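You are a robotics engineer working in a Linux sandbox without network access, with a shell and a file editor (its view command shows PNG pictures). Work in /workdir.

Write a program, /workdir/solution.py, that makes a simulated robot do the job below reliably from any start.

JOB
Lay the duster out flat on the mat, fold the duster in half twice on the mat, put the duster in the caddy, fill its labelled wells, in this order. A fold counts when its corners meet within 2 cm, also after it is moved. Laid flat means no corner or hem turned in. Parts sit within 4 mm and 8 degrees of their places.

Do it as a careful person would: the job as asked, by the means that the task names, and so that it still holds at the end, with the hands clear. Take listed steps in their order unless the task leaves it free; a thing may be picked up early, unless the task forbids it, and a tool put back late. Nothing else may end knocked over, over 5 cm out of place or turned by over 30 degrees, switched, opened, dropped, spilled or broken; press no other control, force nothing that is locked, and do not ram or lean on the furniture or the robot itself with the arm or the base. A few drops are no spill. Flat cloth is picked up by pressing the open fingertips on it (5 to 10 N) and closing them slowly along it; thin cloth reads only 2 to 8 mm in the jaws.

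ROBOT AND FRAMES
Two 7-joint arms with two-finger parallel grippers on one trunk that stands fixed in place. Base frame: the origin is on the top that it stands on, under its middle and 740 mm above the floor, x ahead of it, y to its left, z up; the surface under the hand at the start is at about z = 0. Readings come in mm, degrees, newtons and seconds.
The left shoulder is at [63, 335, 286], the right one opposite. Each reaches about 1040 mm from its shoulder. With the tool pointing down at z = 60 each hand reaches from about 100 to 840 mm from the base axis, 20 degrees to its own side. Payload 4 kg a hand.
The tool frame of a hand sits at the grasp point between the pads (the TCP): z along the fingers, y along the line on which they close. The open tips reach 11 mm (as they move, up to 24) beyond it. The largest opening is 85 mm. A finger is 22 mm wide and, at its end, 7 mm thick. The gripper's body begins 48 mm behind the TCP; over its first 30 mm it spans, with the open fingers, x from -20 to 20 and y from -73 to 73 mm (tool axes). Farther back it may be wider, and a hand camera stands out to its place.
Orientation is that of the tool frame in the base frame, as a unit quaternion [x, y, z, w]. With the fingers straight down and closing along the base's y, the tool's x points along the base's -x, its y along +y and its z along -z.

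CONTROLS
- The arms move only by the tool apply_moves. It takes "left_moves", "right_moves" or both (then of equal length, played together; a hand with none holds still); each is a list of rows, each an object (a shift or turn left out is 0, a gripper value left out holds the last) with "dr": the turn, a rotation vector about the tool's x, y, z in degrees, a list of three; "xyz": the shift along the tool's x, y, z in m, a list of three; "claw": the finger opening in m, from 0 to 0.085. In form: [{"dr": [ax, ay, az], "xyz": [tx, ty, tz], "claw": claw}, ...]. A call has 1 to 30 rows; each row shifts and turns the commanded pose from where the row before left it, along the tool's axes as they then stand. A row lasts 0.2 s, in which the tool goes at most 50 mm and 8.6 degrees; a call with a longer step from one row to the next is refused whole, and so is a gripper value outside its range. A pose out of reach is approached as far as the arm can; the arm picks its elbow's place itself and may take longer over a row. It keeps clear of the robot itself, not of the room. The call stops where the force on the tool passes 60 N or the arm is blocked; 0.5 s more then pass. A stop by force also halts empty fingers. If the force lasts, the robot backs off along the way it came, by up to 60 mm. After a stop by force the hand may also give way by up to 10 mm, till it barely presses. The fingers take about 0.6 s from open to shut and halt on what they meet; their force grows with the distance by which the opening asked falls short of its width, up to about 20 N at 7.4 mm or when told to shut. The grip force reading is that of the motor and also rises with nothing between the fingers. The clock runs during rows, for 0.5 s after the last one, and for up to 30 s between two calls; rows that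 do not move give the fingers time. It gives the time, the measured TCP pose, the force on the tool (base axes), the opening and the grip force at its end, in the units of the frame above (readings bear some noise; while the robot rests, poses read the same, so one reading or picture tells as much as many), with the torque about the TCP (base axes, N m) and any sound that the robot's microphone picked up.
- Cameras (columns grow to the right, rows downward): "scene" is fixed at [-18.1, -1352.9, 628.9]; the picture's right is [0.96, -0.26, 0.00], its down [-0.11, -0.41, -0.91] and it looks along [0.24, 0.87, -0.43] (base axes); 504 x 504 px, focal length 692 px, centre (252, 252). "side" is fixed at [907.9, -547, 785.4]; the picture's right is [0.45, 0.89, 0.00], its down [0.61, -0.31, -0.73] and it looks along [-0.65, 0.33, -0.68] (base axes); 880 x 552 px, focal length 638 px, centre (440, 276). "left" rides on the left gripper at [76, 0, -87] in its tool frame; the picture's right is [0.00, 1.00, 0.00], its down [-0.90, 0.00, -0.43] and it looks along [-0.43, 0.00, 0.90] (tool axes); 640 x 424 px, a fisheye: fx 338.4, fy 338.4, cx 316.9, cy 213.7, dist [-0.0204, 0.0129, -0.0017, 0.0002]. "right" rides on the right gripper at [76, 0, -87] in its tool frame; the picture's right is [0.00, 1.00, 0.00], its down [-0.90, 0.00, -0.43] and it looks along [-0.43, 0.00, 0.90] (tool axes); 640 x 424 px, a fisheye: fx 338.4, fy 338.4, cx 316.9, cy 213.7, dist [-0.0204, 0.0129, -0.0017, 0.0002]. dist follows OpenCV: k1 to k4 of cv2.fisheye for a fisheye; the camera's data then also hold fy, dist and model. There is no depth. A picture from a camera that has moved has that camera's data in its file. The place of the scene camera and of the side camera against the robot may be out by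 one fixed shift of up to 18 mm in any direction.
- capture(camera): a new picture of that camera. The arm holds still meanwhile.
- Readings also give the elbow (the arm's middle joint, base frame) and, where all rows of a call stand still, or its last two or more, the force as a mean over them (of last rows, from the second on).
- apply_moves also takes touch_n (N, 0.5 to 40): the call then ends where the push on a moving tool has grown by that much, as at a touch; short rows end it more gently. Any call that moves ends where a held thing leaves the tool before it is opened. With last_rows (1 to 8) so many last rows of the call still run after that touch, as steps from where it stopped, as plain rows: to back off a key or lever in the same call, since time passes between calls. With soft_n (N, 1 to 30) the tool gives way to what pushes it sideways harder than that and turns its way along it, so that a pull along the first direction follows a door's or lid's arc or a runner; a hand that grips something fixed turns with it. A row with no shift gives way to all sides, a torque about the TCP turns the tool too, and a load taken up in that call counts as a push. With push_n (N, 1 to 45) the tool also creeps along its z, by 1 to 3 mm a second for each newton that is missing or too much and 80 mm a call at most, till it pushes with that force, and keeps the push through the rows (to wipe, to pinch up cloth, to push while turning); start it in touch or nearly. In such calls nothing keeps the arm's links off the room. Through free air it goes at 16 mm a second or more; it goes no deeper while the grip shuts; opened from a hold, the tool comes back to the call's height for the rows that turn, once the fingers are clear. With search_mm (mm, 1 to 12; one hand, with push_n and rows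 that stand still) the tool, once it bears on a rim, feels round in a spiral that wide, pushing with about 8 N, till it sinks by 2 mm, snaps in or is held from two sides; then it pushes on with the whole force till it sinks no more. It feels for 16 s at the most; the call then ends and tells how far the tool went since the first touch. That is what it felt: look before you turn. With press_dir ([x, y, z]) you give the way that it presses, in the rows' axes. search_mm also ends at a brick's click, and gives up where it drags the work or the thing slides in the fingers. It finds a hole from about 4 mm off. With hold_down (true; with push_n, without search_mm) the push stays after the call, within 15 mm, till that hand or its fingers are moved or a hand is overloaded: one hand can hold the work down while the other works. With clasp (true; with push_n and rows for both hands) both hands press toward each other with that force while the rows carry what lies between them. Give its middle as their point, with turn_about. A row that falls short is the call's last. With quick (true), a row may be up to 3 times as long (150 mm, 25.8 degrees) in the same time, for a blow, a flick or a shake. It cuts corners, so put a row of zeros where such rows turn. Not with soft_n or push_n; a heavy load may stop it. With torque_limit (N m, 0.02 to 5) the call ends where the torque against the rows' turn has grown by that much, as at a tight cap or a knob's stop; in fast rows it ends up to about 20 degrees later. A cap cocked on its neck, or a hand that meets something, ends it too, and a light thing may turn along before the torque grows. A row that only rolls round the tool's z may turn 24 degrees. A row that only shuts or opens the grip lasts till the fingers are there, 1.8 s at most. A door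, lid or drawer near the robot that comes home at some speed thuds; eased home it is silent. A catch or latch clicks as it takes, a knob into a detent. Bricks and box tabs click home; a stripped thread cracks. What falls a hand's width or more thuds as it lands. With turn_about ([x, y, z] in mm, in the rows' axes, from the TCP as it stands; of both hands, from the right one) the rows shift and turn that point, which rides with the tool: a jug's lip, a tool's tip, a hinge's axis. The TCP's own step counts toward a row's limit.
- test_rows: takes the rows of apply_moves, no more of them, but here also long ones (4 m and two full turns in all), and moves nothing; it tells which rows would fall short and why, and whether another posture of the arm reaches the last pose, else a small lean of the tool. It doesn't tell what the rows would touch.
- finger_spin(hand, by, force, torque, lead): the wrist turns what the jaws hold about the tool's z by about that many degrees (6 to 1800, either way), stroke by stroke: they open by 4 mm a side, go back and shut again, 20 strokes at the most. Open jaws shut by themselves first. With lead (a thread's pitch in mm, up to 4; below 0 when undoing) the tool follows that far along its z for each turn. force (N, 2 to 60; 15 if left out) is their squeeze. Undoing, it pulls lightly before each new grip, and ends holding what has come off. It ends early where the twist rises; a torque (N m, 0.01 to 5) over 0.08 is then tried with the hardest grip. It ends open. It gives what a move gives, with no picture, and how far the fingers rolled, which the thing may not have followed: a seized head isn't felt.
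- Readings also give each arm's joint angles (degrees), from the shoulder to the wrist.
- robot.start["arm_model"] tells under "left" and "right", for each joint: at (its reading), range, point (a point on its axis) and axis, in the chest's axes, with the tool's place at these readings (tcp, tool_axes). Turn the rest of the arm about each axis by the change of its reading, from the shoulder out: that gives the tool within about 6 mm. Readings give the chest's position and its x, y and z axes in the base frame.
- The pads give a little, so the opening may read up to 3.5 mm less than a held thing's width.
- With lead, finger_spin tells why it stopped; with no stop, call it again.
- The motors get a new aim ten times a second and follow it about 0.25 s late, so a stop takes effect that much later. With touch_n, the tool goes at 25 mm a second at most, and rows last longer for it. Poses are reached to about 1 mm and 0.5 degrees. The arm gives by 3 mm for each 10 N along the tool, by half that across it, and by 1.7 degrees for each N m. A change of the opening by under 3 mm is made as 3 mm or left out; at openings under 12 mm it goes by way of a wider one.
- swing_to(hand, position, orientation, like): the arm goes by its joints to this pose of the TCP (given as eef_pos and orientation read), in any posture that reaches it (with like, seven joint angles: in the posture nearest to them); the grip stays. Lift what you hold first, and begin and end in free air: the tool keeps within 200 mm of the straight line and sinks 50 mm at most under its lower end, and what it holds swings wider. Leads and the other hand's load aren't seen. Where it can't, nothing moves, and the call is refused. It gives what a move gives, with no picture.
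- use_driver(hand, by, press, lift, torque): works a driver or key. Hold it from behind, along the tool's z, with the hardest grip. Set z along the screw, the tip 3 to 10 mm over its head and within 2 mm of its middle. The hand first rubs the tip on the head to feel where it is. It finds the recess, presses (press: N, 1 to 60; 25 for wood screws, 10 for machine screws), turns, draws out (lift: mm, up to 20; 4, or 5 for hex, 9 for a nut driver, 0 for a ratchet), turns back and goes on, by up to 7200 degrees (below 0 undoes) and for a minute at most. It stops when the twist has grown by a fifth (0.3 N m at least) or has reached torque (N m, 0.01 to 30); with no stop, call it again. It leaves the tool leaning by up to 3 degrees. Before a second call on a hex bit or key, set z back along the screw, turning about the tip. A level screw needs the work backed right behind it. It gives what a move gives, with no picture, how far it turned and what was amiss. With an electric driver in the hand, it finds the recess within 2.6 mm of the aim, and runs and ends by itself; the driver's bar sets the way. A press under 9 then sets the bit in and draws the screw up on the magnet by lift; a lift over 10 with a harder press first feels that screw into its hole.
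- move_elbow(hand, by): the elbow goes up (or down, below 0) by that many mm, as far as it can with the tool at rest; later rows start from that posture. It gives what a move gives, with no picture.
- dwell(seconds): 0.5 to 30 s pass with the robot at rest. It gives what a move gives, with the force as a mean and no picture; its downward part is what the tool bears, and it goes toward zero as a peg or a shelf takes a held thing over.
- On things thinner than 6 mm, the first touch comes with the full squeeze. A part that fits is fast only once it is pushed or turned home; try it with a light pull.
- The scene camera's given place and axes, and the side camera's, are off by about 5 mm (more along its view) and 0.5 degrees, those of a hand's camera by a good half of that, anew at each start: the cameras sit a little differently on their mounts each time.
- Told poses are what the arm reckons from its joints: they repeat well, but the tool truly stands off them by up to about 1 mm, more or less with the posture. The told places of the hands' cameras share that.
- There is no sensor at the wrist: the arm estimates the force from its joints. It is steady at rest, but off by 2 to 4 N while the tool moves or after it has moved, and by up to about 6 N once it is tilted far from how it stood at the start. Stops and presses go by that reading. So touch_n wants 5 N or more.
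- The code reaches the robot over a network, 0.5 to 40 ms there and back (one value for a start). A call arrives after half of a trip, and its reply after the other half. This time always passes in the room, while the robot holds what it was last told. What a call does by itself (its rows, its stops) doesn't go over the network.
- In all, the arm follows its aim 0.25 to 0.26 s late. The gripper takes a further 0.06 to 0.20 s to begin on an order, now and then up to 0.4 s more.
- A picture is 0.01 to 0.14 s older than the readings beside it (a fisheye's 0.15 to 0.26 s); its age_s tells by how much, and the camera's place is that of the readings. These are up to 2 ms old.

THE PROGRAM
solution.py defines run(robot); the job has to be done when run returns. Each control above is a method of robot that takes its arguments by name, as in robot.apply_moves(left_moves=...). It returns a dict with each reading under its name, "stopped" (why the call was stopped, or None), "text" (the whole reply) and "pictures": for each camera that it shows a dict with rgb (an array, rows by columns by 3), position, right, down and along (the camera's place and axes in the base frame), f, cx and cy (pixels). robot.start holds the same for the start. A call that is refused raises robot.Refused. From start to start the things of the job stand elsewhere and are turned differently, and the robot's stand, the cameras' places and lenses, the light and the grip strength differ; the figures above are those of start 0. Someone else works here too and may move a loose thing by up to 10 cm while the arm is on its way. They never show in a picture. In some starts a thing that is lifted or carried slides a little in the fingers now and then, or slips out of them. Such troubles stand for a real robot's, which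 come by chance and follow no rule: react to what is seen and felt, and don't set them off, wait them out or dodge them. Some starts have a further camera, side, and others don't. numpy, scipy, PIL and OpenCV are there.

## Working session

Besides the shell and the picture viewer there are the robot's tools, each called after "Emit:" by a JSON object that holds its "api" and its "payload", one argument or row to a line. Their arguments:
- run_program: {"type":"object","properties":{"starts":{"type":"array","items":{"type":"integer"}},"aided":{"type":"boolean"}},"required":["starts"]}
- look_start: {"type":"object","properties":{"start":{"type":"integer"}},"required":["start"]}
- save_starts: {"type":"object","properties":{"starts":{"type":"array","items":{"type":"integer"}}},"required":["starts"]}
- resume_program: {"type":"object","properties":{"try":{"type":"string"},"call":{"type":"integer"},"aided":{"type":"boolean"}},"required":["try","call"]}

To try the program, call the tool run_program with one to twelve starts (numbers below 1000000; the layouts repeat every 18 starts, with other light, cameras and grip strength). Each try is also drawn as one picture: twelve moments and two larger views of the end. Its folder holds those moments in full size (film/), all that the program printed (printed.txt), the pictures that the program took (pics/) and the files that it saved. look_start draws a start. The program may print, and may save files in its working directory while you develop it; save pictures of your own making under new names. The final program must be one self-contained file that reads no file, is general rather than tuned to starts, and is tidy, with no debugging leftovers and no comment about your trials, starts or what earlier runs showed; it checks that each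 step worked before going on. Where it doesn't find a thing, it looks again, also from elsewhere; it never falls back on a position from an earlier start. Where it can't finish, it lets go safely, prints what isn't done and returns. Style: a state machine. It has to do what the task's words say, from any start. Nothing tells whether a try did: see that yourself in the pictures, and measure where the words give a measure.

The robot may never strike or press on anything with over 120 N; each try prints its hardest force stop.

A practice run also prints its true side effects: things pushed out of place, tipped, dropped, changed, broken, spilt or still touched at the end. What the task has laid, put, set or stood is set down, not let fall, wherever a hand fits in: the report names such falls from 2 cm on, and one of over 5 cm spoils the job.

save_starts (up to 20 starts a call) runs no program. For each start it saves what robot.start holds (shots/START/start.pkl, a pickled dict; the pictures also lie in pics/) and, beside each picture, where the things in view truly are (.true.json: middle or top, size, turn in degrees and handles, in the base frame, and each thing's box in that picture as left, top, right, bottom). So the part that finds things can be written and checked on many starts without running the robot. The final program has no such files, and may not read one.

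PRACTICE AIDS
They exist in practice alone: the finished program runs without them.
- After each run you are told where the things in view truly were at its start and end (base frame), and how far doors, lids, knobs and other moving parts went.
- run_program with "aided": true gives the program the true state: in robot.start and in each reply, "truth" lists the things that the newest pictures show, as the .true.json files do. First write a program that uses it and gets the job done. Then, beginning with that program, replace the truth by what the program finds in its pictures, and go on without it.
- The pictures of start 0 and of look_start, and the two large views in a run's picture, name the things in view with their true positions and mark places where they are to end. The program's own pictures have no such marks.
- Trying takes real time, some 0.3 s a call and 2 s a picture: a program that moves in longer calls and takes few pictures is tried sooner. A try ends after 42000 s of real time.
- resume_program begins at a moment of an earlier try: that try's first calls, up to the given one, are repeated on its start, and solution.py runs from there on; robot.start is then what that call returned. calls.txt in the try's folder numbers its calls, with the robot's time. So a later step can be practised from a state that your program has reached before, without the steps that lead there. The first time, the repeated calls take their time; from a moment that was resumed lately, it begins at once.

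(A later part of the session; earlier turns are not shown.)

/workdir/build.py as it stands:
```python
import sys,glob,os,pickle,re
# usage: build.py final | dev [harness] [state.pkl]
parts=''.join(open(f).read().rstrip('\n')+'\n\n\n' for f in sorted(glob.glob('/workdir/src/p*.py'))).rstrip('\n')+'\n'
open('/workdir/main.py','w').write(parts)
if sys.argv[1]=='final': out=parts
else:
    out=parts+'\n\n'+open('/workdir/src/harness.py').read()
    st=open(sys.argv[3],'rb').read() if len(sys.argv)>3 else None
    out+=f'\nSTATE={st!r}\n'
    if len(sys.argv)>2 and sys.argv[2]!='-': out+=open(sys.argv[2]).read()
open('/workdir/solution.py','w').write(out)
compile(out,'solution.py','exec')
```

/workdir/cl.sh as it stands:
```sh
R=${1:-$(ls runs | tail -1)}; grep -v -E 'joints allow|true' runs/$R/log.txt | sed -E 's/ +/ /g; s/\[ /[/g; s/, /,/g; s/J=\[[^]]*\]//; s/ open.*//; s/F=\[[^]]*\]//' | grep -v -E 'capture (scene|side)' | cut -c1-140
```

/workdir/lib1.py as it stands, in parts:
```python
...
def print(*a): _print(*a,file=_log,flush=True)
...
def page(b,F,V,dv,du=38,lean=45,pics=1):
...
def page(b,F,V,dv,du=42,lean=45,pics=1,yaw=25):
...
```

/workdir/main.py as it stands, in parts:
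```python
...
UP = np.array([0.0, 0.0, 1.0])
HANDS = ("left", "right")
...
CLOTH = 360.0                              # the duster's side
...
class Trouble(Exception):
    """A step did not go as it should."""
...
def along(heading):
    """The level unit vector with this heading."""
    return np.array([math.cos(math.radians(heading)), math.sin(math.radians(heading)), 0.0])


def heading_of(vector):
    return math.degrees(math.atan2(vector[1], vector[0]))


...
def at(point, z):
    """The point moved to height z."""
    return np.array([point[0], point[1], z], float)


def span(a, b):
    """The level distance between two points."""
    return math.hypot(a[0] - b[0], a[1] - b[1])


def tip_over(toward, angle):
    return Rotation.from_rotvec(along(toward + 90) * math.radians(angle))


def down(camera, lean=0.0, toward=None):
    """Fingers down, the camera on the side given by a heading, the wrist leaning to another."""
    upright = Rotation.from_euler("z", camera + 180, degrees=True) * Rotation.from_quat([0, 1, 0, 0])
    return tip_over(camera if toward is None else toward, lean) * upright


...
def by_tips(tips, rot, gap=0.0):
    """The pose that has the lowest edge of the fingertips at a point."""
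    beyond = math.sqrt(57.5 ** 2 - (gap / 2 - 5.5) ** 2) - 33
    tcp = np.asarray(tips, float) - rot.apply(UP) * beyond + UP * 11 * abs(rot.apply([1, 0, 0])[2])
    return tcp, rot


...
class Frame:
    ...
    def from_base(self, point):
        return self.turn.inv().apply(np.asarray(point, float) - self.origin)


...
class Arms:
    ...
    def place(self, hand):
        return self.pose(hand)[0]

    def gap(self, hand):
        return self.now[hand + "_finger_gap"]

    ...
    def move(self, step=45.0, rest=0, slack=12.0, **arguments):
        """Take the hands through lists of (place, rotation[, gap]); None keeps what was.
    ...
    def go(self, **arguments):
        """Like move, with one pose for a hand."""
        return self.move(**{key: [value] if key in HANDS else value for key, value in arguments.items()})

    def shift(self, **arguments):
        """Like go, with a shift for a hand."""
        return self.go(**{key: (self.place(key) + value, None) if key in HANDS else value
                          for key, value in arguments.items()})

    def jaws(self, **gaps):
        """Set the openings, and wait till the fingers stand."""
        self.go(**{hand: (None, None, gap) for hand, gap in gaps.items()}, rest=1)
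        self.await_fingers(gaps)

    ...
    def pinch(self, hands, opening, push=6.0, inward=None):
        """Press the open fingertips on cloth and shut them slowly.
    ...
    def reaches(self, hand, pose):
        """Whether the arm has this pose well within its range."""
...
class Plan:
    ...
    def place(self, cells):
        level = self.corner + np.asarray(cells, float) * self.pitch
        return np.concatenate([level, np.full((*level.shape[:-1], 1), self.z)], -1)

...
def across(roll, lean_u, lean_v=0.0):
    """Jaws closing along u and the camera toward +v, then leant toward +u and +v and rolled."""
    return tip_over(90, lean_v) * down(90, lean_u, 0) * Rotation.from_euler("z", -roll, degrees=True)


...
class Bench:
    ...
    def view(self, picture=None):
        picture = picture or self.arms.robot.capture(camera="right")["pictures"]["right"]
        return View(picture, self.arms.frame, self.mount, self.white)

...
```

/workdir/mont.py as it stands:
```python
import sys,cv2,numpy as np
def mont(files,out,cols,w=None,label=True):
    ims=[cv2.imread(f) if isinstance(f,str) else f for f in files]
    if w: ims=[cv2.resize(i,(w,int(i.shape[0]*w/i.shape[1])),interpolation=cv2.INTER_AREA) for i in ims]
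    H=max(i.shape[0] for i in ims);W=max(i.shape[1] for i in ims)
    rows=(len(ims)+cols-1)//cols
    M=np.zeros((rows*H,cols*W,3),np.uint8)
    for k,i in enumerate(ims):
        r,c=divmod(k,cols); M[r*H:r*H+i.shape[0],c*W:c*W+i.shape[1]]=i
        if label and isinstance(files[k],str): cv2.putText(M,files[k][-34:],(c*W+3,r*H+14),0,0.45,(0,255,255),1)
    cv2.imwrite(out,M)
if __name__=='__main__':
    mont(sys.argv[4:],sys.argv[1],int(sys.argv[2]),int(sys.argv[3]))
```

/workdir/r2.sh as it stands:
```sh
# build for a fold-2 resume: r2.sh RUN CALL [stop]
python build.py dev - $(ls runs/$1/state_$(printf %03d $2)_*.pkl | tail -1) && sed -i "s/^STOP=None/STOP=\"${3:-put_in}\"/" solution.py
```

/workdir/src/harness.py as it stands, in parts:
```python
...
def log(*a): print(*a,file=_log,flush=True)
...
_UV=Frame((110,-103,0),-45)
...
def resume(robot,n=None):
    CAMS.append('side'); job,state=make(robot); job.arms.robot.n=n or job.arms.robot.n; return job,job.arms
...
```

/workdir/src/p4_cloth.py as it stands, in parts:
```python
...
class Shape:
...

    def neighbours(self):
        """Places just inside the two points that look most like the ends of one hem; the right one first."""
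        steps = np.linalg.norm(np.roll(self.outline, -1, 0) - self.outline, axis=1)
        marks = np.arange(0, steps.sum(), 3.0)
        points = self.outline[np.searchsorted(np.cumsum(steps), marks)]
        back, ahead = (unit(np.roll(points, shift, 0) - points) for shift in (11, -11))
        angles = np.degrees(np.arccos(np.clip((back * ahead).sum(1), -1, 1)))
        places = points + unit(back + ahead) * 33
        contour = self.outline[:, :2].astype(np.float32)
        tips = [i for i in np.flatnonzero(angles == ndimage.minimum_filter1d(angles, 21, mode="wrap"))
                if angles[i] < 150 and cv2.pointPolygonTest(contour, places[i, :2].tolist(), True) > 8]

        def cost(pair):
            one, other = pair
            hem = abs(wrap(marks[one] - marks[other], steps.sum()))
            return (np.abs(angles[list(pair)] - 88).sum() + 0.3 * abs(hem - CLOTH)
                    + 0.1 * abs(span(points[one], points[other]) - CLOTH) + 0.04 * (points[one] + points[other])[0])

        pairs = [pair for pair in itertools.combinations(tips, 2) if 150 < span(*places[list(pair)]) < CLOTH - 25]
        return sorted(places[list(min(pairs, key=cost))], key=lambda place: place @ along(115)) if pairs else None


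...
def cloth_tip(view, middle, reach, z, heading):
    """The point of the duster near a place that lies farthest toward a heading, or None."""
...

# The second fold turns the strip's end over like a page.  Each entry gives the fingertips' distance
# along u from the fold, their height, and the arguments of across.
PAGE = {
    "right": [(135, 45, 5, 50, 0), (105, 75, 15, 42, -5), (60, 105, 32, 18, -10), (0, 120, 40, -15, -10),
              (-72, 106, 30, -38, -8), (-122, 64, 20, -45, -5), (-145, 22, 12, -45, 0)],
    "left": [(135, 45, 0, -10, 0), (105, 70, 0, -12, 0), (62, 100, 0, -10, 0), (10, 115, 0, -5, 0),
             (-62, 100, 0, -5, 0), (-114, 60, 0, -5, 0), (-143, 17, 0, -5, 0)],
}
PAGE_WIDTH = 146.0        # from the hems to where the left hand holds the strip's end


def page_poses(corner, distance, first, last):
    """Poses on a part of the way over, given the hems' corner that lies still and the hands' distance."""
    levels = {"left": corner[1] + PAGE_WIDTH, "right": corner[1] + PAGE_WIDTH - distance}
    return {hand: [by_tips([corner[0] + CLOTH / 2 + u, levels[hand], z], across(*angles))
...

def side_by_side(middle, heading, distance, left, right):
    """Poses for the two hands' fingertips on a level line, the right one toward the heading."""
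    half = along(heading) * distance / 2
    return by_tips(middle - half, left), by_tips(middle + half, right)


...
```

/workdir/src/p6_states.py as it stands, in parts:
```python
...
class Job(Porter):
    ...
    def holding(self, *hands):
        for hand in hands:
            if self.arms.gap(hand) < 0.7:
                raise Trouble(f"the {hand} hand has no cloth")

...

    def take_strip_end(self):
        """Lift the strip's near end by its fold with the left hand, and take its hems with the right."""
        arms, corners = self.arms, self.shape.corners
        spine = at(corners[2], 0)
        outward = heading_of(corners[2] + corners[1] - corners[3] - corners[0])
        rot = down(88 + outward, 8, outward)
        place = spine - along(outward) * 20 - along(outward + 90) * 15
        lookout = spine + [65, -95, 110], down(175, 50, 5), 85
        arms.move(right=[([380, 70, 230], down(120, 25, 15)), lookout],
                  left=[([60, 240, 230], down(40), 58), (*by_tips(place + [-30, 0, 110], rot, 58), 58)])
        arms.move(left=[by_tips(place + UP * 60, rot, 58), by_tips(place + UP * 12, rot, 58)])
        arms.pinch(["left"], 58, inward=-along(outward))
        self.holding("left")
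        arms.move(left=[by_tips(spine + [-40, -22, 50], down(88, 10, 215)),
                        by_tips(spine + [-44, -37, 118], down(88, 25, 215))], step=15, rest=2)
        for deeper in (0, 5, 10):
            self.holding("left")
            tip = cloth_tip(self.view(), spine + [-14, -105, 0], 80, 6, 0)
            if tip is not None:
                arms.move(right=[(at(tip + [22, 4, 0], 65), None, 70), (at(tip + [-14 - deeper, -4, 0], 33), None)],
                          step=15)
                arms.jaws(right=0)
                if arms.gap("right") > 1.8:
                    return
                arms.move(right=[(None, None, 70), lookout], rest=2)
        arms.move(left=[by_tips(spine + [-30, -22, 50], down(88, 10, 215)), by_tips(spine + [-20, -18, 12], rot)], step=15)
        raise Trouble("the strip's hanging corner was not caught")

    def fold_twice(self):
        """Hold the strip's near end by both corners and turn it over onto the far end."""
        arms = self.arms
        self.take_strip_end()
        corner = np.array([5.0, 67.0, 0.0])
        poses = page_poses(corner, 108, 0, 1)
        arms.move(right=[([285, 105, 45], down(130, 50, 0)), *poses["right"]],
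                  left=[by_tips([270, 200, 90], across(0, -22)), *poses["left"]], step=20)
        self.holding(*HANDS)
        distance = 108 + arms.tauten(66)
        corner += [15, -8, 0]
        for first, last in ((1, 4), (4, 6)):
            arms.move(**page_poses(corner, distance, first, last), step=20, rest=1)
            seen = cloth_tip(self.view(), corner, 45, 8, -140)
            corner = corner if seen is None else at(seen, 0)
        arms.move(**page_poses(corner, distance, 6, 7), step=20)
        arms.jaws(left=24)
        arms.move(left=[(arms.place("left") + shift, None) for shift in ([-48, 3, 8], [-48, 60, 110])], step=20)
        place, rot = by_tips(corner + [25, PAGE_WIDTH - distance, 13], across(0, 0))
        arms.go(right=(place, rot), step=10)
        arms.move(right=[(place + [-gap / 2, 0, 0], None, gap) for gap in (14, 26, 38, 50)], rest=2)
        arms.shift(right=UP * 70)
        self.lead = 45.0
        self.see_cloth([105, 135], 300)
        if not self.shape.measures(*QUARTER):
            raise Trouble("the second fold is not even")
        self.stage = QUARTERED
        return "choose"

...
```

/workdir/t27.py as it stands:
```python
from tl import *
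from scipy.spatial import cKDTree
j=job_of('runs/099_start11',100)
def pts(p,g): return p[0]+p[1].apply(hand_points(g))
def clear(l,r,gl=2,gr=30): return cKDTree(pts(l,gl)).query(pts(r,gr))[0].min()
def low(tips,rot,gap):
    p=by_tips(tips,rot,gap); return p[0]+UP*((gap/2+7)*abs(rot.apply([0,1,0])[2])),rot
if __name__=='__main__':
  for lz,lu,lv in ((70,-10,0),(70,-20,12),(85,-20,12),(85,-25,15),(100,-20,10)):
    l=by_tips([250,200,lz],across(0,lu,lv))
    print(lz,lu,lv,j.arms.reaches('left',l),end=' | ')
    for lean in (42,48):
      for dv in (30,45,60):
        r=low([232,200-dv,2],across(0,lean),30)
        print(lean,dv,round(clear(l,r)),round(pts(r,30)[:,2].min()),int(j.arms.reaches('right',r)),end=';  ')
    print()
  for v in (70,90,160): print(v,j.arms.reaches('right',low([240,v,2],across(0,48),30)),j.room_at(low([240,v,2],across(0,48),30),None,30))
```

```bash
cd /workdir && cat x10.py; sh cl.sh 104_start11 | tail -16; python - <<'E'
import glob,re
for r in ['099_start3','099_start8','099_start9','099_start10','099_start11','094_start1']:
    L=open(f'runs/{r}/log.txt').read()
    i=L.find('== fold_twice')
    if i<0: continue
    print(r, re.findall(r'own (\[\[.*?\]\])',L[:i])[-1], re.findall(r'cloth (\[\[.*?\]\])',L[:i])[-1])
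    j=L.find('== fold_once'); print('    flat',re.findall(r'own (\[\[.*?\]\])',L[:j])[-1])
E
```

```text
LEAN=16; OP=52; INS=36
@guarded
def run(robot):
    job,arms=resume(robot); self=job
    c=self.shape.corners
    outward = heading_of(c[2] + c[1] - c[3] - c[0])
    out,side=along(outward),along(outward+90)
    rot=down(88+outward,LEAN,outward)
    edge=lambda p,s: at(p+out*((c[2]-p)@out*0.5)-out*(INS-OP/2)+side*s,0)
    pl,pr=edge(c[2],-18),edge(c[1],24)
    arms.move(right=[([300,40,200],down(90,10,0),OP),(*by_tips(pr+UP*100,rot,OP),OP)],
              left=[([60,240,230],down(40),OP),(*by_tips(pl+[-30,0,110],rot,OP),OP)])
    arms.move(left=[by_tips(pl+UP*60,rot,OP),by_tips(pl+UP*16,rot,OP)],right=[by_tips(pr+UP*60,rot,OP),by_tips(pr+UP*16,rot,OP)])
    arms.robot.capture(camera='right')
    arms.pinch(['right'],OP,7,inward=-out)
    arms.robot.capture(camera='right')
    arms.pinch(['left'],OP,7,inward=-out)
    arms.shift(left=[10,0,60],right=[10,0,60],step=15,rest=2)
    arms.robot.capture(camera='right'); arms.robot.capture(camera='side')
#101 t=195.8 ap l [237.8 205.6 128.3]  gap=52.5  
#101 t=195.8 ap r [259. 67. 119.3]  gap=52.5  
 own [[-104,46,6],[256,44,2],[262,54,1],[-96,54,3]] D 366/366
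#102 t=196.9 ap l [264.1 204. 39.1]  gap=52.5  
#102 t=196.9 ap r [270.7 65.3 34. ]  gap=52.5  
#103 capture right own [[-104,46,6],[256,44,2],[262,54,1],[-96,54,3]] D 366/366
#104 t=200.3 ap r [259.4 68.1 25.3]  gap=0.0  
 own [[-104,46,6],[252,46,2],[259,55,1],[-96,54,3]] D 363/363
#105 capture right own [[-104,46,6],[252,46,2],[259,55,1],[-96,54,3]] D 363/363
#106 t=203.6 ap l [239.6 203.1 30. ]  gap=1.9  
 own [[-104,46,6],[243,41,3],[247,49,0],[-97,54,3]] D 351/352
#107 t=205.5 ap l [249. 201.7 85.3]  gap=1.9  
#107 t=205.5 ap r [254. 63.4 79.8]  gap=0.0  
 own [[-98,45,6],[262,57,2],[269,64,1],[-91,53,3]] D 368/368
#108 capture right own [[-98,45,6],[262,57,2],[269,64,1],[-91,53,3]] D 368/368
099_start3 [[-101, 45, 5], [260, 42, 2], [266, 49, 1], [-95, 52, 3]] [[-100, 45], [260, 42], [272, 223], [-92, 221]]
    flat [[-100, -129, 3], [258, -131, 1], [262, 226, 1], [-96, 222, 15]]
099_start8 [[-101, 47, 4], [258, 45, 2], [262, 51, 1], [-97, 56, 3]] [[-98, 47], [259, 44], [270, 223], [-94, 225]]
    flat [[-98, -132, 3], [260, -134, 1], [257, 224, 1], [-101, 220, 6]]
099_start9 [[-101, 45, 5], [260, 45, 2], [268, 53, 1], [-93, 53, 3]] [[-100, 44], [262, 48], [273, 225], [-93, 223]]
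    flat [[-98, -135, 3], [260, -134, 1], [262, 224, 1], [-98, 221, 5]]
099_start10 [[-100, 46, 4], [262, 47, 2], [268, 56, 1], [-93, 52, 3]] [[-99, 45], [259, 46], [271, 226], [-95, 222]]
    flat [[-93, -134, 3], [264, -132, 1], [264, 226, 1], [-96, 222, 6]]
099_start11 [[-104, 46, 6], [256, 44, 2], [262, 54, 1], [-96, 54, 3]] [[-101, 45], [258, 44], [274, 225], [-94, 224]]
    flat [[-100, -134, 3], [257, -131, 1], [255, 227, 1], [-102, 222, 4]]
```

```bash
cd /workdir && grep -A2 -E '^#10[2467] ' runs/104_start11/log.txt | cut -c1-260 | grep -v own; python mont.py a.png 3 560 $(ls runs/104_start11/pics/*_right.png | tail -3)
```

```text
#102 t=196.9 ap l [264.1 204.   39.1] F=[-21.5   2.3   7.5] gap=52.5 J=[ 50  67   0  43  -2  83 -91] 
#102 t=196.9 ap r [270.7  65.3  34. ] F=[20.6  0.3 -6.2] gap=52.5 J=[ 17  38  22 125 -41  42  77] 
     > left joints allow a turn about the tool's z of: [280.0, -90.0] right joints allow a turn about the tool's z of: [200.0, -210.0]
--
#104 t=200.3 ap r [259.4  68.1  25.3] F=[37.8 -2.3  6.8] gap=0.0 J=[ 13  38  17 128 -47  38  81] 
     > right joints allow a turn about the tool's z of: [200.0, -220.0]
--
#106 t=203.6 ap l [239.6 203.1  30. ] F=[-15.1   4.3   9.1] gap=1.9 J=[ 50  64   0  53  -2  76 -91] 
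     > left joints allow a turn about the tool's z of: [290.0, -90.0]
#107 t=205.5 ap l [249.  201.7  85.3] F=[-19.7   3.5   4.4] gap=1.9 J=[ 51  61   0  48  -2  84 -91] 
#107 t=205.5 ap r [254.   63.4  79.8] F=[22.3 -2.6 -7.4] gap=0.0 J=[ 20  30  24 126 -36  46  70] 
     > left joints allow a turn about the tool's z of: [290.0, -90.0] right joints allow a turn about the tool's z of: [200.0, -230.0]
```

View /workdir/a.png

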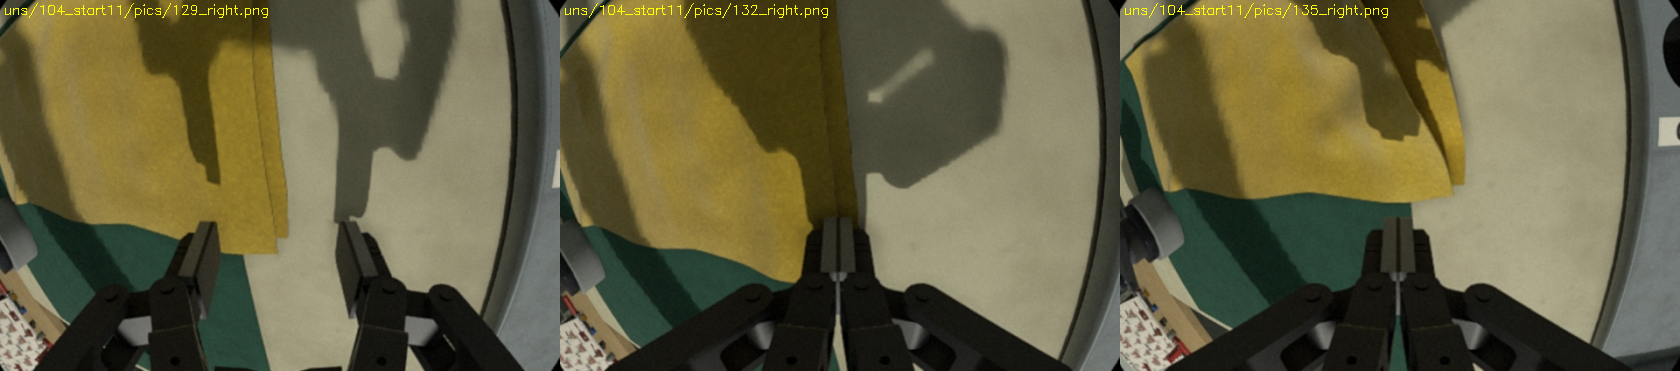

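```bash
cd /workdir && cat > x13.py <<'E'
@guarded
def run(robot):
    job,arms=resume(robot); self=job
    rot=down(88,LEAN,0)
    arms.move(right=[([300,60,200],down(90,10,0),OP)])
    t=[t for t in arms.robot.capture(camera='right')['truth'] if t['name']=='duster'][0]
    B,C=_UV.from_base(np.array(t['own_corners']))[1:3]
    y=rot.apply([0,1,0]); y=y if y[0]>0 else -y
    pr=at(C,0)+[OUT,SIDE,0]-y*OP/2*[1,1,0]
    arms.move(right=[by_tips(pr+UP*60,rot,OP),by_tips(pr+UP*(4+abs(y[2])*(OP/2+7)),rot,OP)],rest=1)
    arms.robot.capture(camera='right')
    arms.pinch(['right'],OP,PUSH,inward=-along(0))
    arms.robot.capture(camera='right')
    arms.shift(right=[10,0,60],step=15,rest=2)
    arms.robot.capture(camera='right')
E
cat > e13.sh <<'E'
# e13.sh START "params"
(echo "$2"; cat ${3:-x13.py}) > xx.py; python build.py dev xx.py $(ls runs/099_start$1/state_*_fold_twice.pkl | head -1)
E
sh e13.sh 11 "LEAN=8;OP=50;OUT=6;SIDE=16;PUSH=6"
```

```text
(no output)
```

Emit:
{"api": "resume_program", "payload": {
  "try": "099_start11",
  "call": 100,
  "aided": true
}}

```text
start 11: the program ran to its end; ended at 203 s after 8 calls; force stops 0; side effects: duster is still touched; picture: runs/111_start11/film.png
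truly, at the start (base frame, mm): duster middle [464.0, -454.0, 17.0], its own corners [[320.0, -486.0, 12.0], [483.0, -606.0, 5.0], [583.0, -480.0, 5.0], [428.0, -313.0, 5.0]], 35% lying open; mat top [110.0, -103.0, 2.0], turned 45.0 degrees; caddy top [461.0, -454.0, 4.0], turned 52.0 degrees; caddy middle [485.0, -423.0, 13.0], turned -38.0 degrees; tool oil dropper middle [174.0, -433.0, 54.0], turned -163.0 degrees; polish tin middle [370.0, -238.0, 23.0], turned 126.0 degrees; grease stick middle [277.0, -375.0, 40.0], turned 76.0 degrees; round brush middle [311.0, -289.0, 53.0], turned -53.0 degrees; deep twenty-four socket middle [584.0, -682.0, 33.0], turned -57.0 degrees; short thirty-two socket middle [524.0, -744.0, 19.0], turned 151.0 degrees; spark plug socket middle [641.0, -624.0, 32.0], turned -66.0 degrees; tall socket extension middle [638.0, -740.0, 63.0], turned -75.0 degrees; deep eighteen socket middle [576.0, -797.0, 33.0], turned 165.0 degrees; deep twenty-seven socket middle [698.0, -679.0, 33.0], turned -60.0 degrees; drive adaptor middle [705.0, -565.0, 20.0], turned -58.0 degrees; short twenty-four socket middle [756.0, -619.0, 19.0], turned 175.0 degrees
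truly, at the end (base frame, mm): duster middle [265.0, -79.0, 14.0], its own corners [[74.0, -3.0, 6.0], [307.0, -230.0, 67.0], [310.0, -226.0, 63.0], [85.0, -3.0, 3.0]], 48% lying open; mat top [110.0, -103.0, 2.0], turned 45.0 degrees; caddy top [461.0, -453.0, 4.0], turned 52.0 degrees; caddy middle [484.0, -422.0, 13.0], turned -38.0 degrees; tool oil dropper middle [578.0, -127.0, 54.0], turned 167.0 degrees; polish tin middle [729.0, -316.0, 23.0], turned 126.0 degrees; grease stick middle [628.0, -179.0, 40.0], turned 17.0 degrees; round brush middle [682.0, -231.0, 53.0], turned -55.0 degrees
```

```bash
cd /workdir && sh e13.sh 11 "LEAN=12;OP=40;OUT=-10;SIDE=16;PUSH=6"
```

```text
(no output)
```

Emit:
{"api": "resume_program", "payload": {
  "try": "099_start11",
  "call": 100,
  "aided": true
}}

```text
start 11: the program ran to its end; ended at 202 s after 8 calls; force stops 0; side effects: duster is still touched; picture: runs/112_start11/film.png
truly, at the start (base frame, mm): duster middle [464.0, -454.0, 17.0], its own corners [[320.0, -486.0, 12.0], [483.0, -606.0, 5.0], [583.0, -480.0, 5.0], [428.0, -313.0, 5.0]], 35% lying open; mat top [110.0, -103.0, 2.0], turned 45.0 degrees; caddy top [461.0, -454.0, 4.0], turned 52.0 degrees; caddy middle [485.0, -423.0, 13.0], turned -38.0 degrees; tool oil dropper middle [174.0, -433.0, 54.0], turned -163.0 degrees; polish tin middle [370.0, -238.0, 23.0], turned 126.0 degrees; grease stick middle [277.0, -375.0, 40.0], turned 76.0 degrees; round brush middle [311.0, -289.0, 53.0], turned -53.0 degrees; deep twenty-four socket middle [584.0, -682.0, 33.0], turned -57.0 degrees; short thirty-two socket middle [524.0, -744.0, 19.0], turned 151.0 degrees; spark plug socket middle [641.0, -624.0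, 32.0], turned -66.0 degrees; tall socket extension middle [638.0, -740.0, 63.0], turned -75.0 degrees; deep eighteen socket middle [576.0, -797.0, 33.0], turned 165.0 degrees; deep twenty-seven socket middle [698.0, -679.0, 33.0], turned -60.0 degrees; drive adaptor middle [705.0, -565.0, 20.0], turned -58.0 degrees; short twenty-four socket middle [756.0, -619.0, 19.0], turned 175.0 degrees
truly, at the end (base frame, mm): duster middle [267.0, -79.0, 11.0], its own corners [[75.0, -18.0, 3.0], [306.0, -230.0, 49.0], [324.0, -254.0, 1.0], [85.0, -6.0, 3.0]], 49% lying open; mat top [110.0, -103.0, 2.0], turned 45.0 degrees; caddy top [461.0, -453.0, 4.0], turned 52.0 degrees; caddy middle [484.0, -422.0, 13.0], turned -38.0 degrees; tool oil dropper middle [578.0, -127.0, 54.0], turned 167.0 degrees; polish tin middle [729.0, -316.0, 23.0], turned 126.0 degrees; grease stick middle [628.0, -179.0, 40.0], turned 17.0 degrees; round brush middle [682.0, -231.0, 53.0], turned -55.0 degrees
```

```bash
cd /workdir && for r in $(ls runs | tail -2); do grep -v -E 'joints allow|true' runs/$r/log.txt | sed -E 's/ +/ /g; s/J=\[[^]]*\]//; s/ open.*//' | grep -v '^ own'| tail -6; done; python mont.py a.png 3 560 $(for r in $(ls runs | tail -2); do ls runs/$r/pics/*_right.png | tail -3; done)
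```

```text
#103 t=197.5 ap r [245.4 69.2 28.9] F=[-0.4 0.8 0.1] gap=50.6  
#104 capture right own [[-104, 46, 6], [256, 44, 2], [262, 54, 1], [-96, 54, 3]] D 366/366
#105 t=200.6 ap r [221.9 70. 27.2] F=[1.6 0.9 6.4] gap=6.4  
#106 capture right own [[-104, 46, 6], [221, 49, 8], [221, 55, 5], [-96, 54, 3]] D 325/325
#107 t=202.5 ap r [230.2 69.9 85.7] F=[-0.6 0.4 0.1] gap=6.1  
#108 capture right own [[-96, 45, 6], [229, 49, 67], [228, 54, 63], [-88, 53, 3]] D 325/331
#103 t=197.5 ap r [236.1 69.7 32.7] F=[-0.3 0.7 -0.1] gap=39.7  
#104 capture right own [[-104, 46, 6], [256, 44, 2], [262, 54, 1], [-96, 54, 3]] D 366/366
#105 t=200.4 ap r [216.4 70. 29.8] F=[0.3 1.3 5.7] gap=2.6  
#106 capture right own [[-100, 42, 5], [224, 49, 3], [231, 54, 3], [-95, 52, 3]] D 331/331
#107 t=202.3 ap r [226. 69.9 88.4] F=[ 0.1 0.5 -0.3] gap=2.6  
#108 capture right own [[-85, 35, 3], [228, 49, 49], [258, 45, 1], [-86, 51, 3]] D 344/344
```

View /workdir/a.png

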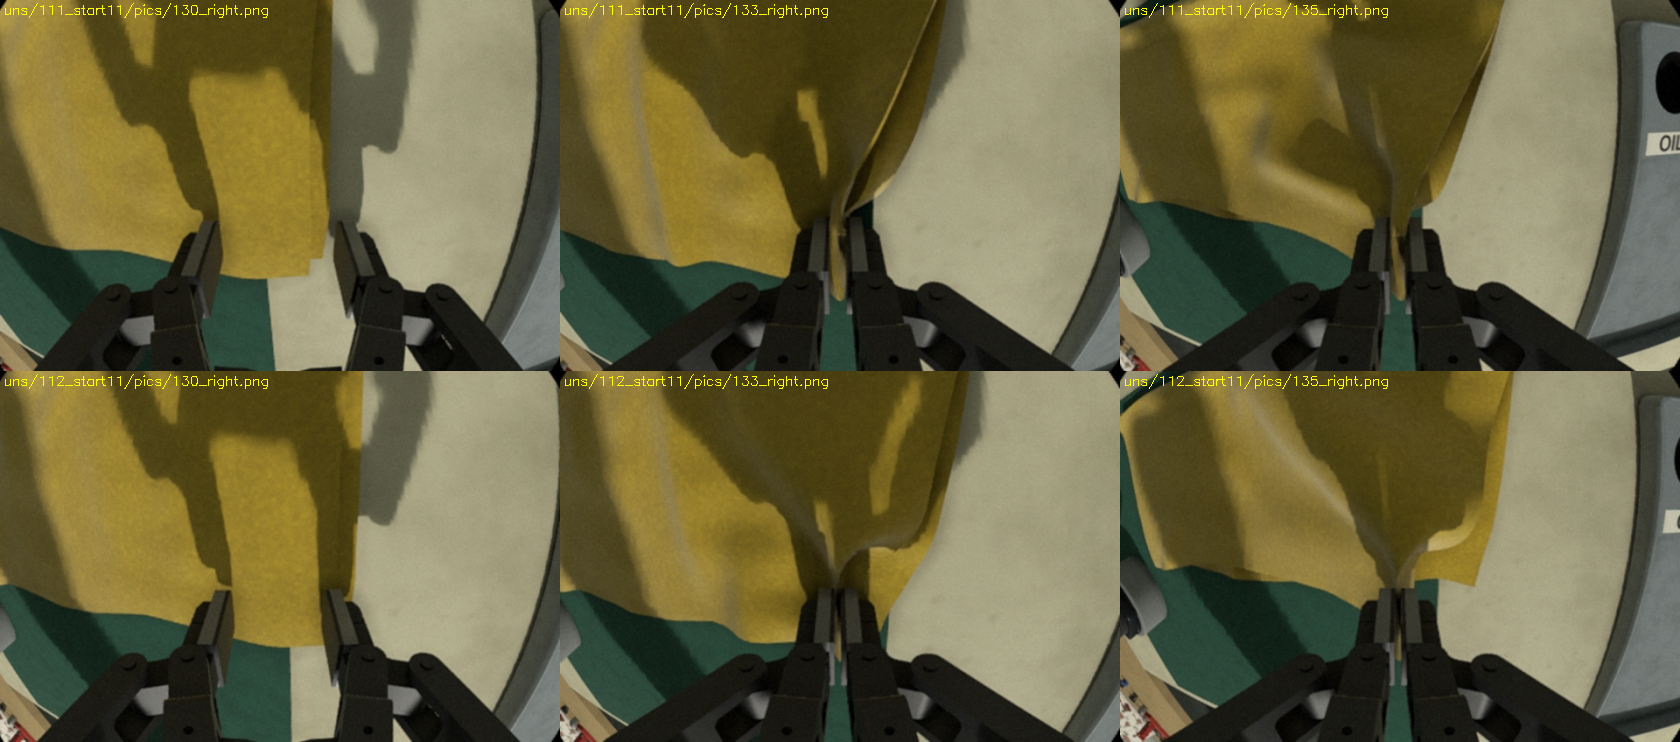

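```bash
cd /workdir && cat > x14.py <<'E'
@guarded
def run(robot):
    job,arms=resume(robot); self=job
    def own():
        t=[t for t in arms.robot.capture(camera='right')['truth'] if t['name']=='duster'][0]
        return _UV.from_base(np.array(t['own_corners']))[1:3]
    arms.move(right=[([300,60,200],down(90,10,0),50)])
    for LEAN,OP,OUT,SIDE in SETS:
        rot=down(88,LEAN,0)
        B,C=own()
        y=rot.apply([0,1,0]); y=y if y[0]>0 else -y
        pr=np.array([max(B[0],C[0])+OUT,min(B[1],C[1])+SIDE,0])-y*OP/2*[1,1,0]
        arms.move(right=[(*by_tips(pr+UP*50,rot,OP),OP),by_tips(pr+UP*(4+abs(y[2])*(OP/2+7)),rot,OP)],rest=1)
        arms.pinch(['right'],OP,6,inward=-along(0))
        low=arms.place('right'); g=arms.gap('right')
        arms.shift(right=[5,0,50],step=15,rest=2)
        b,c=own()
        log('RES',LEAN,OP,OUT,SIDE,'B',B,'C',C,'gap',g,arms.gap('right'),'rel',b-arms.place('right'),c-arms.place('right'))
        arms.move(right=[(low+[3,0,5],None)],step=15)
        arms.move(right=[(low+[3+g/2,0,5],None,g) for g in (14,26,38,50)],rest=2)
        arms.shift(right=[10,0,50])
E
sh e13.sh 11 "SETS=[(8,50,10,26),(8,50,3,26),(6,50,6,26),(10,50,6,26),(8,58,6,26),(8,42,6,26),(8,50,14,26)]" x14.py
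```

```text
(no output)
```

Emit:
{"api": "resume_program", "payload": {
  "try": "099_start11",
  "call": 100,
  "aided": true
}}

```text
start 11: the program ran to its end; ended at 232 s after 29 calls; force stops 0; side effects: duster is still touched; picture: runs/113_start11/film.png
truly, at the start (base frame, mm): duster middle [464.0, -454.0, 17.0], its own corners [[320.0, -486.0, 12.0], [483.0, -606.0, 5.0], [583.0, -480.0, 5.0], [428.0, -313.0, 5.0]], 35% lying open; mat top [110.0, -103.0, 2.0], turned 45.0 degrees; caddy top [461.0, -454.0, 4.0], turned 52.0 degrees; caddy middle [485.0, -423.0, 13.0], turned -38.0 degrees; tool oil dropper middle [174.0, -433.0, 54.0], turned -163.0 degrees; polish tin middle [370.0, -238.0, 23.0], turned 126.0 degrees; grease stick middle [277.0, -375.0, 40.0], turned 76.0 degrees; round brush middle [311.0, -289.0, 53.0], turned -53.0 degrees; deep twenty-four socket middle [584.0, -682.0, 33.0], turned -57.0 degrees; short thirty-two socket middle [524.0, -744.0, 19.0], turned 151.0 degrees; spark plug socket middle [641.0, -624.0, 32.0], turned -66.0 degrees; tall socket extension middle [638.0, -740.0, 63.0], turned -75.0 degrees; deep eighteen socket middle [576.0, -797.0, 33.0], turned 165.0 degrees; deep twenty-seven socket middle [698.0, -679.0, 33.0], turned -60.0 degrees; drive adaptor middle [705.0, -565.0, 20.0], turned -58.0 degrees; short twenty-four socket middle [756.0, -619.0, 19.0], turned 175.0 degrees
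truly, at the end (base frame, mm): duster middle [257.0, -84.0, 11.0], its own corners [[70.0, -12.0, 3.0], [276.0, -226.0, 58.0], [278.0, -216.0, 3.0], [83.0, 0.0, 3.0]], 47% lying open; mat top [110.0, -103.0, 2.0], turned 45.0 degrees; caddy top [461.0, -453.0, 4.0], turned 52.0 degrees; caddy middle [484.0, -422.0, 13.0], turned -38.0 degrees; tool oil dropper middle [578.0, -127.0, 54.0], turned 167.0 degrees; polish tin middle [729.0, -316.0, 23.0], turned 126.0 degrees; grease stick middle [628.0, -179.0, 40.0], turned 17.0 degrees; round brush middle [682.0, -231.0, 53.0], turned -55.0 degrees
```

```bash
cd /workdir && sh e13.sh 9 "SETS=[(8,50,6,26),(6,56,6,26),(4,56,6,26),(12,50,6,26),(8,58,12,26),(8,42,6,26),(8,50,6,20)]" x14.py
```

```text
(no output)
```

Emit:
{"api": "resume_program", "payload": {
  "try": "099_start9",
  "call": 107,
  "aided": true
}}

```text
start 9: the program ran to its end; ended at 295 s after 57 calls; force stops 0; side effects: none; picture: runs/114_start9/film.png
truly, at the start (base frame, mm): duster middle [409.0, -511.0, 17.0], its own corners [[263.0, -524.0, 12.0], [407.0, -664.0, 5.0], [523.0, -552.0, 5.0], [393.0, -367.0, 5.0]], 35% lying open; mat top [110.0, -103.0, 2.0], turned 45.0 degrees; caddy top [407.0, -510.0, 4.0], turned 45.0 degrees; caddy middle [434.0, -483.0, 13.0], turned -45.0 degrees; tool oil dropper middle [206.0, -420.0, 54.0], turned -105.0 degrees; polish tin middle [362.0, -257.0, 23.0], turned 96.0 degrees; grease stick middle [258.0, -356.0, 40.0], turned -135.0 degrees; round brush middle [316.0, -374.0, 53.0], turned -57.0 degrees; short thirty-two socket middle [524.0, -744.0, 19.0], turned 151.0 degrees; deep twenty-four socket middle [584.0, -682.0, 33.0], turned -57.0 degrees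; spark plug socket middle [641.0, -624.0, 32.0], turned -66.0 degrees; tall socket extension middle [638.0, -740.0, 63.0], turned -75.0 degrees; deep eighteen socket middle [576.0, -797.0, 33.0], turned 165.0 degrees; deep twenty-seven socket middle [698.0, -679.0, 33.0], turned -60.0 degrees; drive adaptor middle [705.0, -565.0, 20.0], turned -58.0 degrees; short twenty-four socket middle [756.0, -619.0, 19.0], turned 175.0 degrees
truly, at the end (base frame, mm): duster middle [250.0, -108.0, 6.0], its own corners [[67.0, -22.0, 3.0], [262.0, -263.0, 3.0], [255.0, -244.0, 3.0], [85.0, -9.0, 3.0]], 49% lying open; mat top [110.0, -103.0, 2.0], turned 45.0 degrees; caddy top [407.0, -510.0, 4.0], turned 44.0 degrees; caddy middle [434.0, -483.0, 13.0], turned -46.0 degrees; tool oil dropper middle [596.0, -142.0, 54.0], turned -149.0 degrees; polish tin middle [716.0, -329.0, 23.0], turned 96.0 degrees; grease stick middle [647.0, -195.0, 40.0], turned 135.0 degrees; round brush middle [698.0, -245.0, 53.0], turned -57.0 degrees
```

```bash
cd /workdir && for r in $(ls runs | tail -2); do grep -E 'RES|Trace|Error|Trouble' runs/$r/log.txt | sed -E 's/ +/ /g'; echo; done
```

```text
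RES 8 50 10 26 B [256. 43.8 2. ] C [262.3 54.4 1. ] gap 8.0 6.4 rel [ -3.9 -21.7 -21.2] [ -4.6 -13.9 -25.2]
RES 8 50 3 26 B [253.1 45.3 10. ] C [249.6 50.2 2. ] gap 3.2 3.2 rel [ 0.9 -27.6 -9.7] [ -5.5 -21.2 -23.7]
RES 6 50 6 26 B [235.5 38.9 1. ] C [228.4 44.5 3. ] gap 6.4 4.5 rel [ 6.9 -24.4 -35.9] [ -5.1 -12.4 -27.9]
Traceback (most recent call last):
<run_path>.Trouble: a move fell short of its pose

RES 8 50 6 26 B [260.2 45.3 2. ] C [268. 53. 1.] gap 6.4 4.4 rel [ -2.2 -21.2 -17.5] [ -3.6 -18.4 -23.5]
RES 6 56 6 26 B [258.1 43.1 7. ] C [262.3 47.4 1. ] gap 8.0 8.0 rel [ 4.3 -26.1 -15.7] [ -2.8 -21.8 -16.7]
RES 4 56 6 26 B [249.6 33.2 5. ] C [242.5 38.9 1. ] gap 4.8 4.4 rel [ 7.9 -25.8 -17.5] [ -2. -21.6 -19.5]
RES 12 50 6 26 B [219.9 26.2 3. ] C [216.4 33.9 3. ] gap 3.2 3.2 rel [ 7.2 -39.6 -53.9] [ -7.6 -17.6 -28.9]
RES 8 58 12 26 B [245.4 13.4 1. ] C [224.9 24. 4. ] gap 4.4 4.4 rel [ 4.7 -26.8 -23. ] [ -4.5 -24.6 -24. ]
RES 8 42 6 26 B [222. 7.1 3. ] C [198. 14.1 3. ] gap 12.4 11.6 rel [ 1.6 -21.2 -26.6] [ -1.3 -14.1 -26.6]
RES 8 50 6 20 B [197.3 10.6 3. ] C [191.6 12. 4. ] gap 3.2 2.8 rel [ -7. -34.8 -49.4] [ -9.9 -30.5 -69.4]
```

```bash
cd /workdir && grep -n -A22 'def hand_points' src/p3_items.py; cat > t28.py <<'E'
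from t27 import *
A=j.arms
print('104 case',clear(by_tips([264,207,16],down(88,16,0),52),by_tips([256,68,16],down(88,16,0),52),52,52))
for name,l,gl in (('pinch',by_tips([252,209,8],down(88,8,0),58),58),('shut',by_tips([223,209,4],down(88,8,0)),4)):
  for ang in ((0,8,0),(0,8,-10),(0,8,-20),(0,25,-10),(0,30,-15),(-20,20,-10),(20,8,-10),(0,-15,-15)):
    r=by_tips([220,70,10],across(*ang)); print(name,ang,round(clear(l,r,gl,5)),int(A.reaches('right',r)),end=' | ')
  print()
for u,z in ((315,30),(270,90),(180,125),(90,90),(45,15)):
  for lv in (0,8):
    l=by_tips([u,209,z],across(0,-5,lv)); print(u,z,lv,'L',int(A.reaches('left',l)),end=': ')
    for ang in ((0,0,-8),(0,0,-15),(0,-15,-10),(15,-15,-10),(0,15,-10),(-15,15,-10)):
      r=by_tips([u,72,z],across(*ang)); print(ang,round(clear(l,r,5,5)),round(clear(l,r,50,50)),int(A.reaches('right',r)),end=' | ')
    print()
E
python t28.py
```

```text
193:def hand_points(gap):
194-    """Points on the outside of a hand, in its tool frame."""
195-    wrist = [at(along(angle) * 44, z) for angle in range(0, 360, 20) for z in range(-330, -90, 15)]
196-    fingers = [box_points([0, side * (gap / 2 + 5), -8], [11, 5, 31]) for side in (-1, 1)]
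197-    return np.vstack([*fingers, wrist, box_points([0, 0, -42], [15, 40 + gap / 3, 10]),
198-                      box_points([0, 0, -76], [20, 64 + gap / 9, 26]), box_points([81, 0, -97], [25, 21, 20]),
199-                      box_points([58, 0, -128], [22, 8, 22]), box_points([56, 0, -195], [18, 47, 20])])
200-
201-
202-def item_points(item, foot, axis):
203-    """Points on the outside of an item."""
204-    turn = Rotation.align_vectors([axis], [UP])[0]
205-    return foot + turn.apply([mark for z in np.linspace(0, item.height, 6)
206-                              for mark in ring(item.width / 2, range(0, 360, 30), z)])
207-
208-
209-def room(points, posts, caddy, heap):
210-    """The least distance of points from upright posts (foot, radius, height), the caddy and the wall.
211-
212-    heap is how high the duster rises in the caddy's tray.
213-    """
214-    def outside(level, above):
215-        return np.where((level > 0) & (above > 0), np.hypot(level, above), np.maximum(level, above)).min()
104 case 3.6006662729685743
pinch (0, 8, 0) 2 1 | pinch (0, 8, -10) 12 0 | pinch (0, 8, -20) 33 0 | pinch (0, 25, -10) 10 1 | pinch (0, 30, -15) 17 1 | pinch (-20, 20, -10) 11 1 | pinch (20, 8, -10) 30 0 | pinch (0, -15, -15) 40 0 | 
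shut (0, 8, 0) 3 1 | shut (0, 8, -10) 9 0 | shut (0, 8, -20) 30 0 | shut (0, 25, -10) 10 1 | shut (0, 30, -15) 20 1 | shut (-20, 20, -10) 17 1 | shut (20, 8, -10) 13 0 | shut (0, -15, -15) 26 0 | 
315 30 0 L 1: (0, 0, -8) 6 6 1 | (0, 0, -15) 17 17 1 | (0, -15, -10) 9 9 0 | (15, -15, -10) 13 13 0 | (0, 15, -10) 11 11 1 | (-15, 15, -10) 25 25 1 | 
315 30 8 L 1: (0, 0, -8) 23 23 1 | (0, 0, -15) 36 36 1 | (0, -15, -10) 27 27 0 | (15, -15, -10) 29 29 0 | (0, 15, -10) 30 30 1 | (-15, 15, -10) 41 41 1 | 
270 90 0 L 1: (0, 0, -8) 6 6 1 | (0, 0, -15) 17 17 1 | (0, -15, -10) 9 9 0 | (15, -15, -10) 13 13 0 | (0, 15, -10) 11 11 1 | (-15, 15, -10) 25 25 1 | 
270 90 8 L 1: (0, 0, -8) 23 23 1 | (0, 0, -15) 36 36 1 | (0, -15, -10) 27 27 0 | (15, -15, -10) 29 29 0 | (0, 15, -10) 30 30 1 | (-15, 15, -10) 41 41 1 | 
180 125 0 L 1: (0, 0, -8) 6 6 1 | (0, 0, -15) 17 17 0 | (0, -15, -10) 9 9 1 | (15, -15, -10) 13 13 1 | (0, 15, -10) 11 11 1 | (-15, 15, -10) 25 25 1 | 
180 125 8 L 1: (0, 0, -8) 23 23 1 | (0, 0, -15) 36 36 0 | (0, -15, -10) 27 27 1 | (15, -15, -10) 29 29 1 | (0, 15, -10) 30 30 1 | (-15, 15, -10) 41 41 1 | 
90 90 0 L 1: (0, 0, -8) 6 6 1 | (0, 0, -15) 17 17 0 | (0, -15, -10) 9 9 1 | (15, -15, -10) 13 13 1 | (0, 15, -10) 11 11 0 | (-15, 15, -10) 25 25 0 | 
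90 90 8 L 1: (0, 0, -8) 23 23 1 | (0, 0, -15) 36 36 0 | (0, -15, -10) 27 27 1 | (15, -15, -10) 29 29 1 | (0, 15, -10) 30 30 0 | (-15, 15, -10) 41 41 0 | 
45 15 0 L 1: (0, 0, -8) 6 6 0 | (0, 0, -15) 17 17 0 | (0, -15, -10) 9 9 1 | (15, -15, -10) 13 13 1 | (0, 15, -10) 11 11 0 | (-15, 15, -10) 25 25 0 | 
45 15 8 L 1: (0, 0, -8) 23 23 0 | (0, 0, -15) 36 36 0 | (0, -15, -10) 27 27 1 | (15, -15, -10) 29 29 1 | (0, 15, -10) 30 30 0 | (-15, 15, -10) 41 41 0 | 
```

```bash
cd /workdir && python - <<'E'
s=open('src/p4_cloth.py').read()
a=s.index('# The second fold turns'); b=s.index('def side_by_side')
s=s[:a]+'''# The second fold turns the strip's end over like a page.  Each entry gives the fingertips' distance
# along u from the fold, their height, and the right hand's arguments of across.
PAGE = ((132, 30, -10, 15, -8), (102, 66, -5, 10, -8), (58, 96, 0, 0, -8), (0, 110, 0, -8, -8),
        (-62, 98, 0, -15, -8), (-112, 60, 0, -20, -8), (-136, 20, 0, -20, -8))


def page_poses(corner, levels, first, last):
    """Poses on a part of the way over, given the corner that lies still and how far to its left each hand is."""
    fold = corner + [CLOTH / 2, 0, 0]
    return {hand: [by_tips(fold + [u, levels[hand], z], across(*angles) if hand == "right" else across(0, -5, 8))
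                   for u, z, *angles in PAGE[first:last]] for hand in HANDS}


'''+s[b:]
s=s.replace('''    def neighbours(self):''','''    def end_at(self, level):
        """The point of the outline that lies farthest toward +u, within a finger's width of a value of v."""
        return np.array([self.outline[np.abs(self.outline[:, 1] - level) < 11, 0].max(), level, 0.0])

    def neighbours(self):''')
open('src/p4_cloth.py','w').write(s)
s=open('src/p6_states.py').read()
a=s.index('    def take_strip_end'); b=s.index('        self.lead = 45.0')
s=s[:a]+'''    def take_strip_end(self):
        """Push the strip's near end up between the fingers, at its hems and at its fold; give where the hands hold it."""
        arms, corners = self.arms, self.shape.corners
        outward = heading_of(corners[2] + corners[1] - corners[3] - corners[0])
        rot = down(88 + outward, 8, outward)
        levels = {"right": 24.0, "left": span(corners[1], corners[2]) - 15}
        places = {hand: self.shape.end_at(corners[1, 1] + level) - along(outward) * 18 for hand, level in levels.items()}
        arms.go(right=(*by_tips(places["right"] + UP * 90, rot, 50), 50), left=([90, 250, 220], down(60), 50))
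        arms.go(right=by_tips(places["right"] + UP * 9, rot, 50))
        arms.pinch(["right"], 50, inward=-along(outward))
        if arms.gap("right") < 3.6:
            raise Trouble("the right hand has not got both layers")
        arms.go(right=by_tips(places["right"] + [-22, 0, 12], across(-20, 28, -12)),
                left=by_tips(places["left"] + [-60, 20, 110], rot, 50), step=20)
        arms.move(left=[by_tips(places["left"] + UP * height, tip_over(90, 3) * rot, 50) for height in (60, 12)])
        arms.pinch(["left"], 50, inward=-along(outward))
        return levels

    def fold_twice(self):
        """Hold the strip's near end by both corners and turn it over onto the far end."""
        arms = self.arms
        levels = self.take_strip_end()
        corner = np.array([0.0, 58.0, 0.0])
        for first, last in ((0, 4), (4, 6)):
            self.holding(*HANDS)
            arms.move(**page_poses(corner, levels, first, last), step=20, rest=1)
            seen = cloth_tip(self.view(), corner, 45, 8, -140)
            corner = corner if seen is None else at(seen, 0)
        arms.move(**page_poses(corner, levels, 6, 7), step=20)
        arms.jaws(left=24, right=56)
        arms.shift(left=[-48, 3, 8], right=[0, 0, 40], step=15)
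        arms.shift(left=[0, 30, 90], right=[0, -10, 40])
'''+s[b:]
open('src/p6_states.py','w').write(s)
E
sh r2.sh 099_start11 100
```

```text
(no output)
```

Emit:
{"api": "resume_program", "payload": {
  "try": "099_start11",
  "call": 100,
  "aided": true
}}

```text
start 11: the program ran to its end; ended at 202 s after 5 calls; force stops 0; side effects: none; picture: runs/115_start11/film.png
truly, at the start (base frame, mm): duster middle [464.0, -454.0, 17.0], its own corners [[320.0, -486.0, 12.0], [483.0, -606.0, 5.0], [583.0, -480.0, 5.0], [428.0, -313.0, 5.0]], 35% lying open; mat top [110.0, -103.0, 2.0], turned 45.0 degrees; caddy top [461.0, -454.0, 4.0], turned 52.0 degrees; caddy middle [485.0, -423.0, 13.0], turned -38.0 degrees; tool oil dropper middle [174.0, -433.0, 54.0], turned -163.0 degrees; polish tin middle [370.0, -238.0, 23.0], turned 126.0 degrees; grease stick middle [277.0, -375.0, 40.0], turned 76.0 degrees; round brush middle [311.0, -289.0, 53.0], turned -53.0 degrees; deep twenty-four socket middle [584.0, -682.0, 33.0], turned -57.0 degrees; short thirty-two socket middle [524.0, -744.0, 19.0], turned 151.0 degrees; spark plug socket middle [641.0, -624.0, 32.0], turned -66.0 degrees; tall socket extension middle [638.0, -740.0, 63.0], turned -75.0 degrees; deep eighteen socket middle [576.0, -797.0, 33.0], turned 165.0 degrees; deep twenty-seven socket middle [698.0, -679.0, 33.0], turned -60.0 degrees; drive adaptor middle [705.0, -565.0, 20.0], turned -58.0 degrees; short twenty-four socket middle [756.0, -619.0, 19.0], turned 175.0 degrees
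truly, at the end (base frame, mm): duster middle [262.0, -68.0, 4.0], its own corners [[69.0, 2.0, 6.0], [313.0, -250.0, 9.0], [324.0, -246.0, 1.0], [80.0, 2.0, 3.0]], 52% lying open; mat top [110.0, -103.0, 2.0], turned 45.0 degrees; caddy top [461.0, -453.0, 4.0], turned 52.0 degrees; caddy middle [484.0, -422.0, 13.0], turned -38.0 degrees; tool oil dropper middle [578.0, -127.0, 54.0], turned 167.0 degrees; polish tin middle [729.0, -316.0, 23.0], turned 126.0 degrees; grease stick middle [628.0, -179.0, 40.0], turned 17.0 degrees; round brush middle [682.0, -231.0, 53.0], turned -55.0 degrees
fold_twice: the right hand has not got both layers
The job is done.
```

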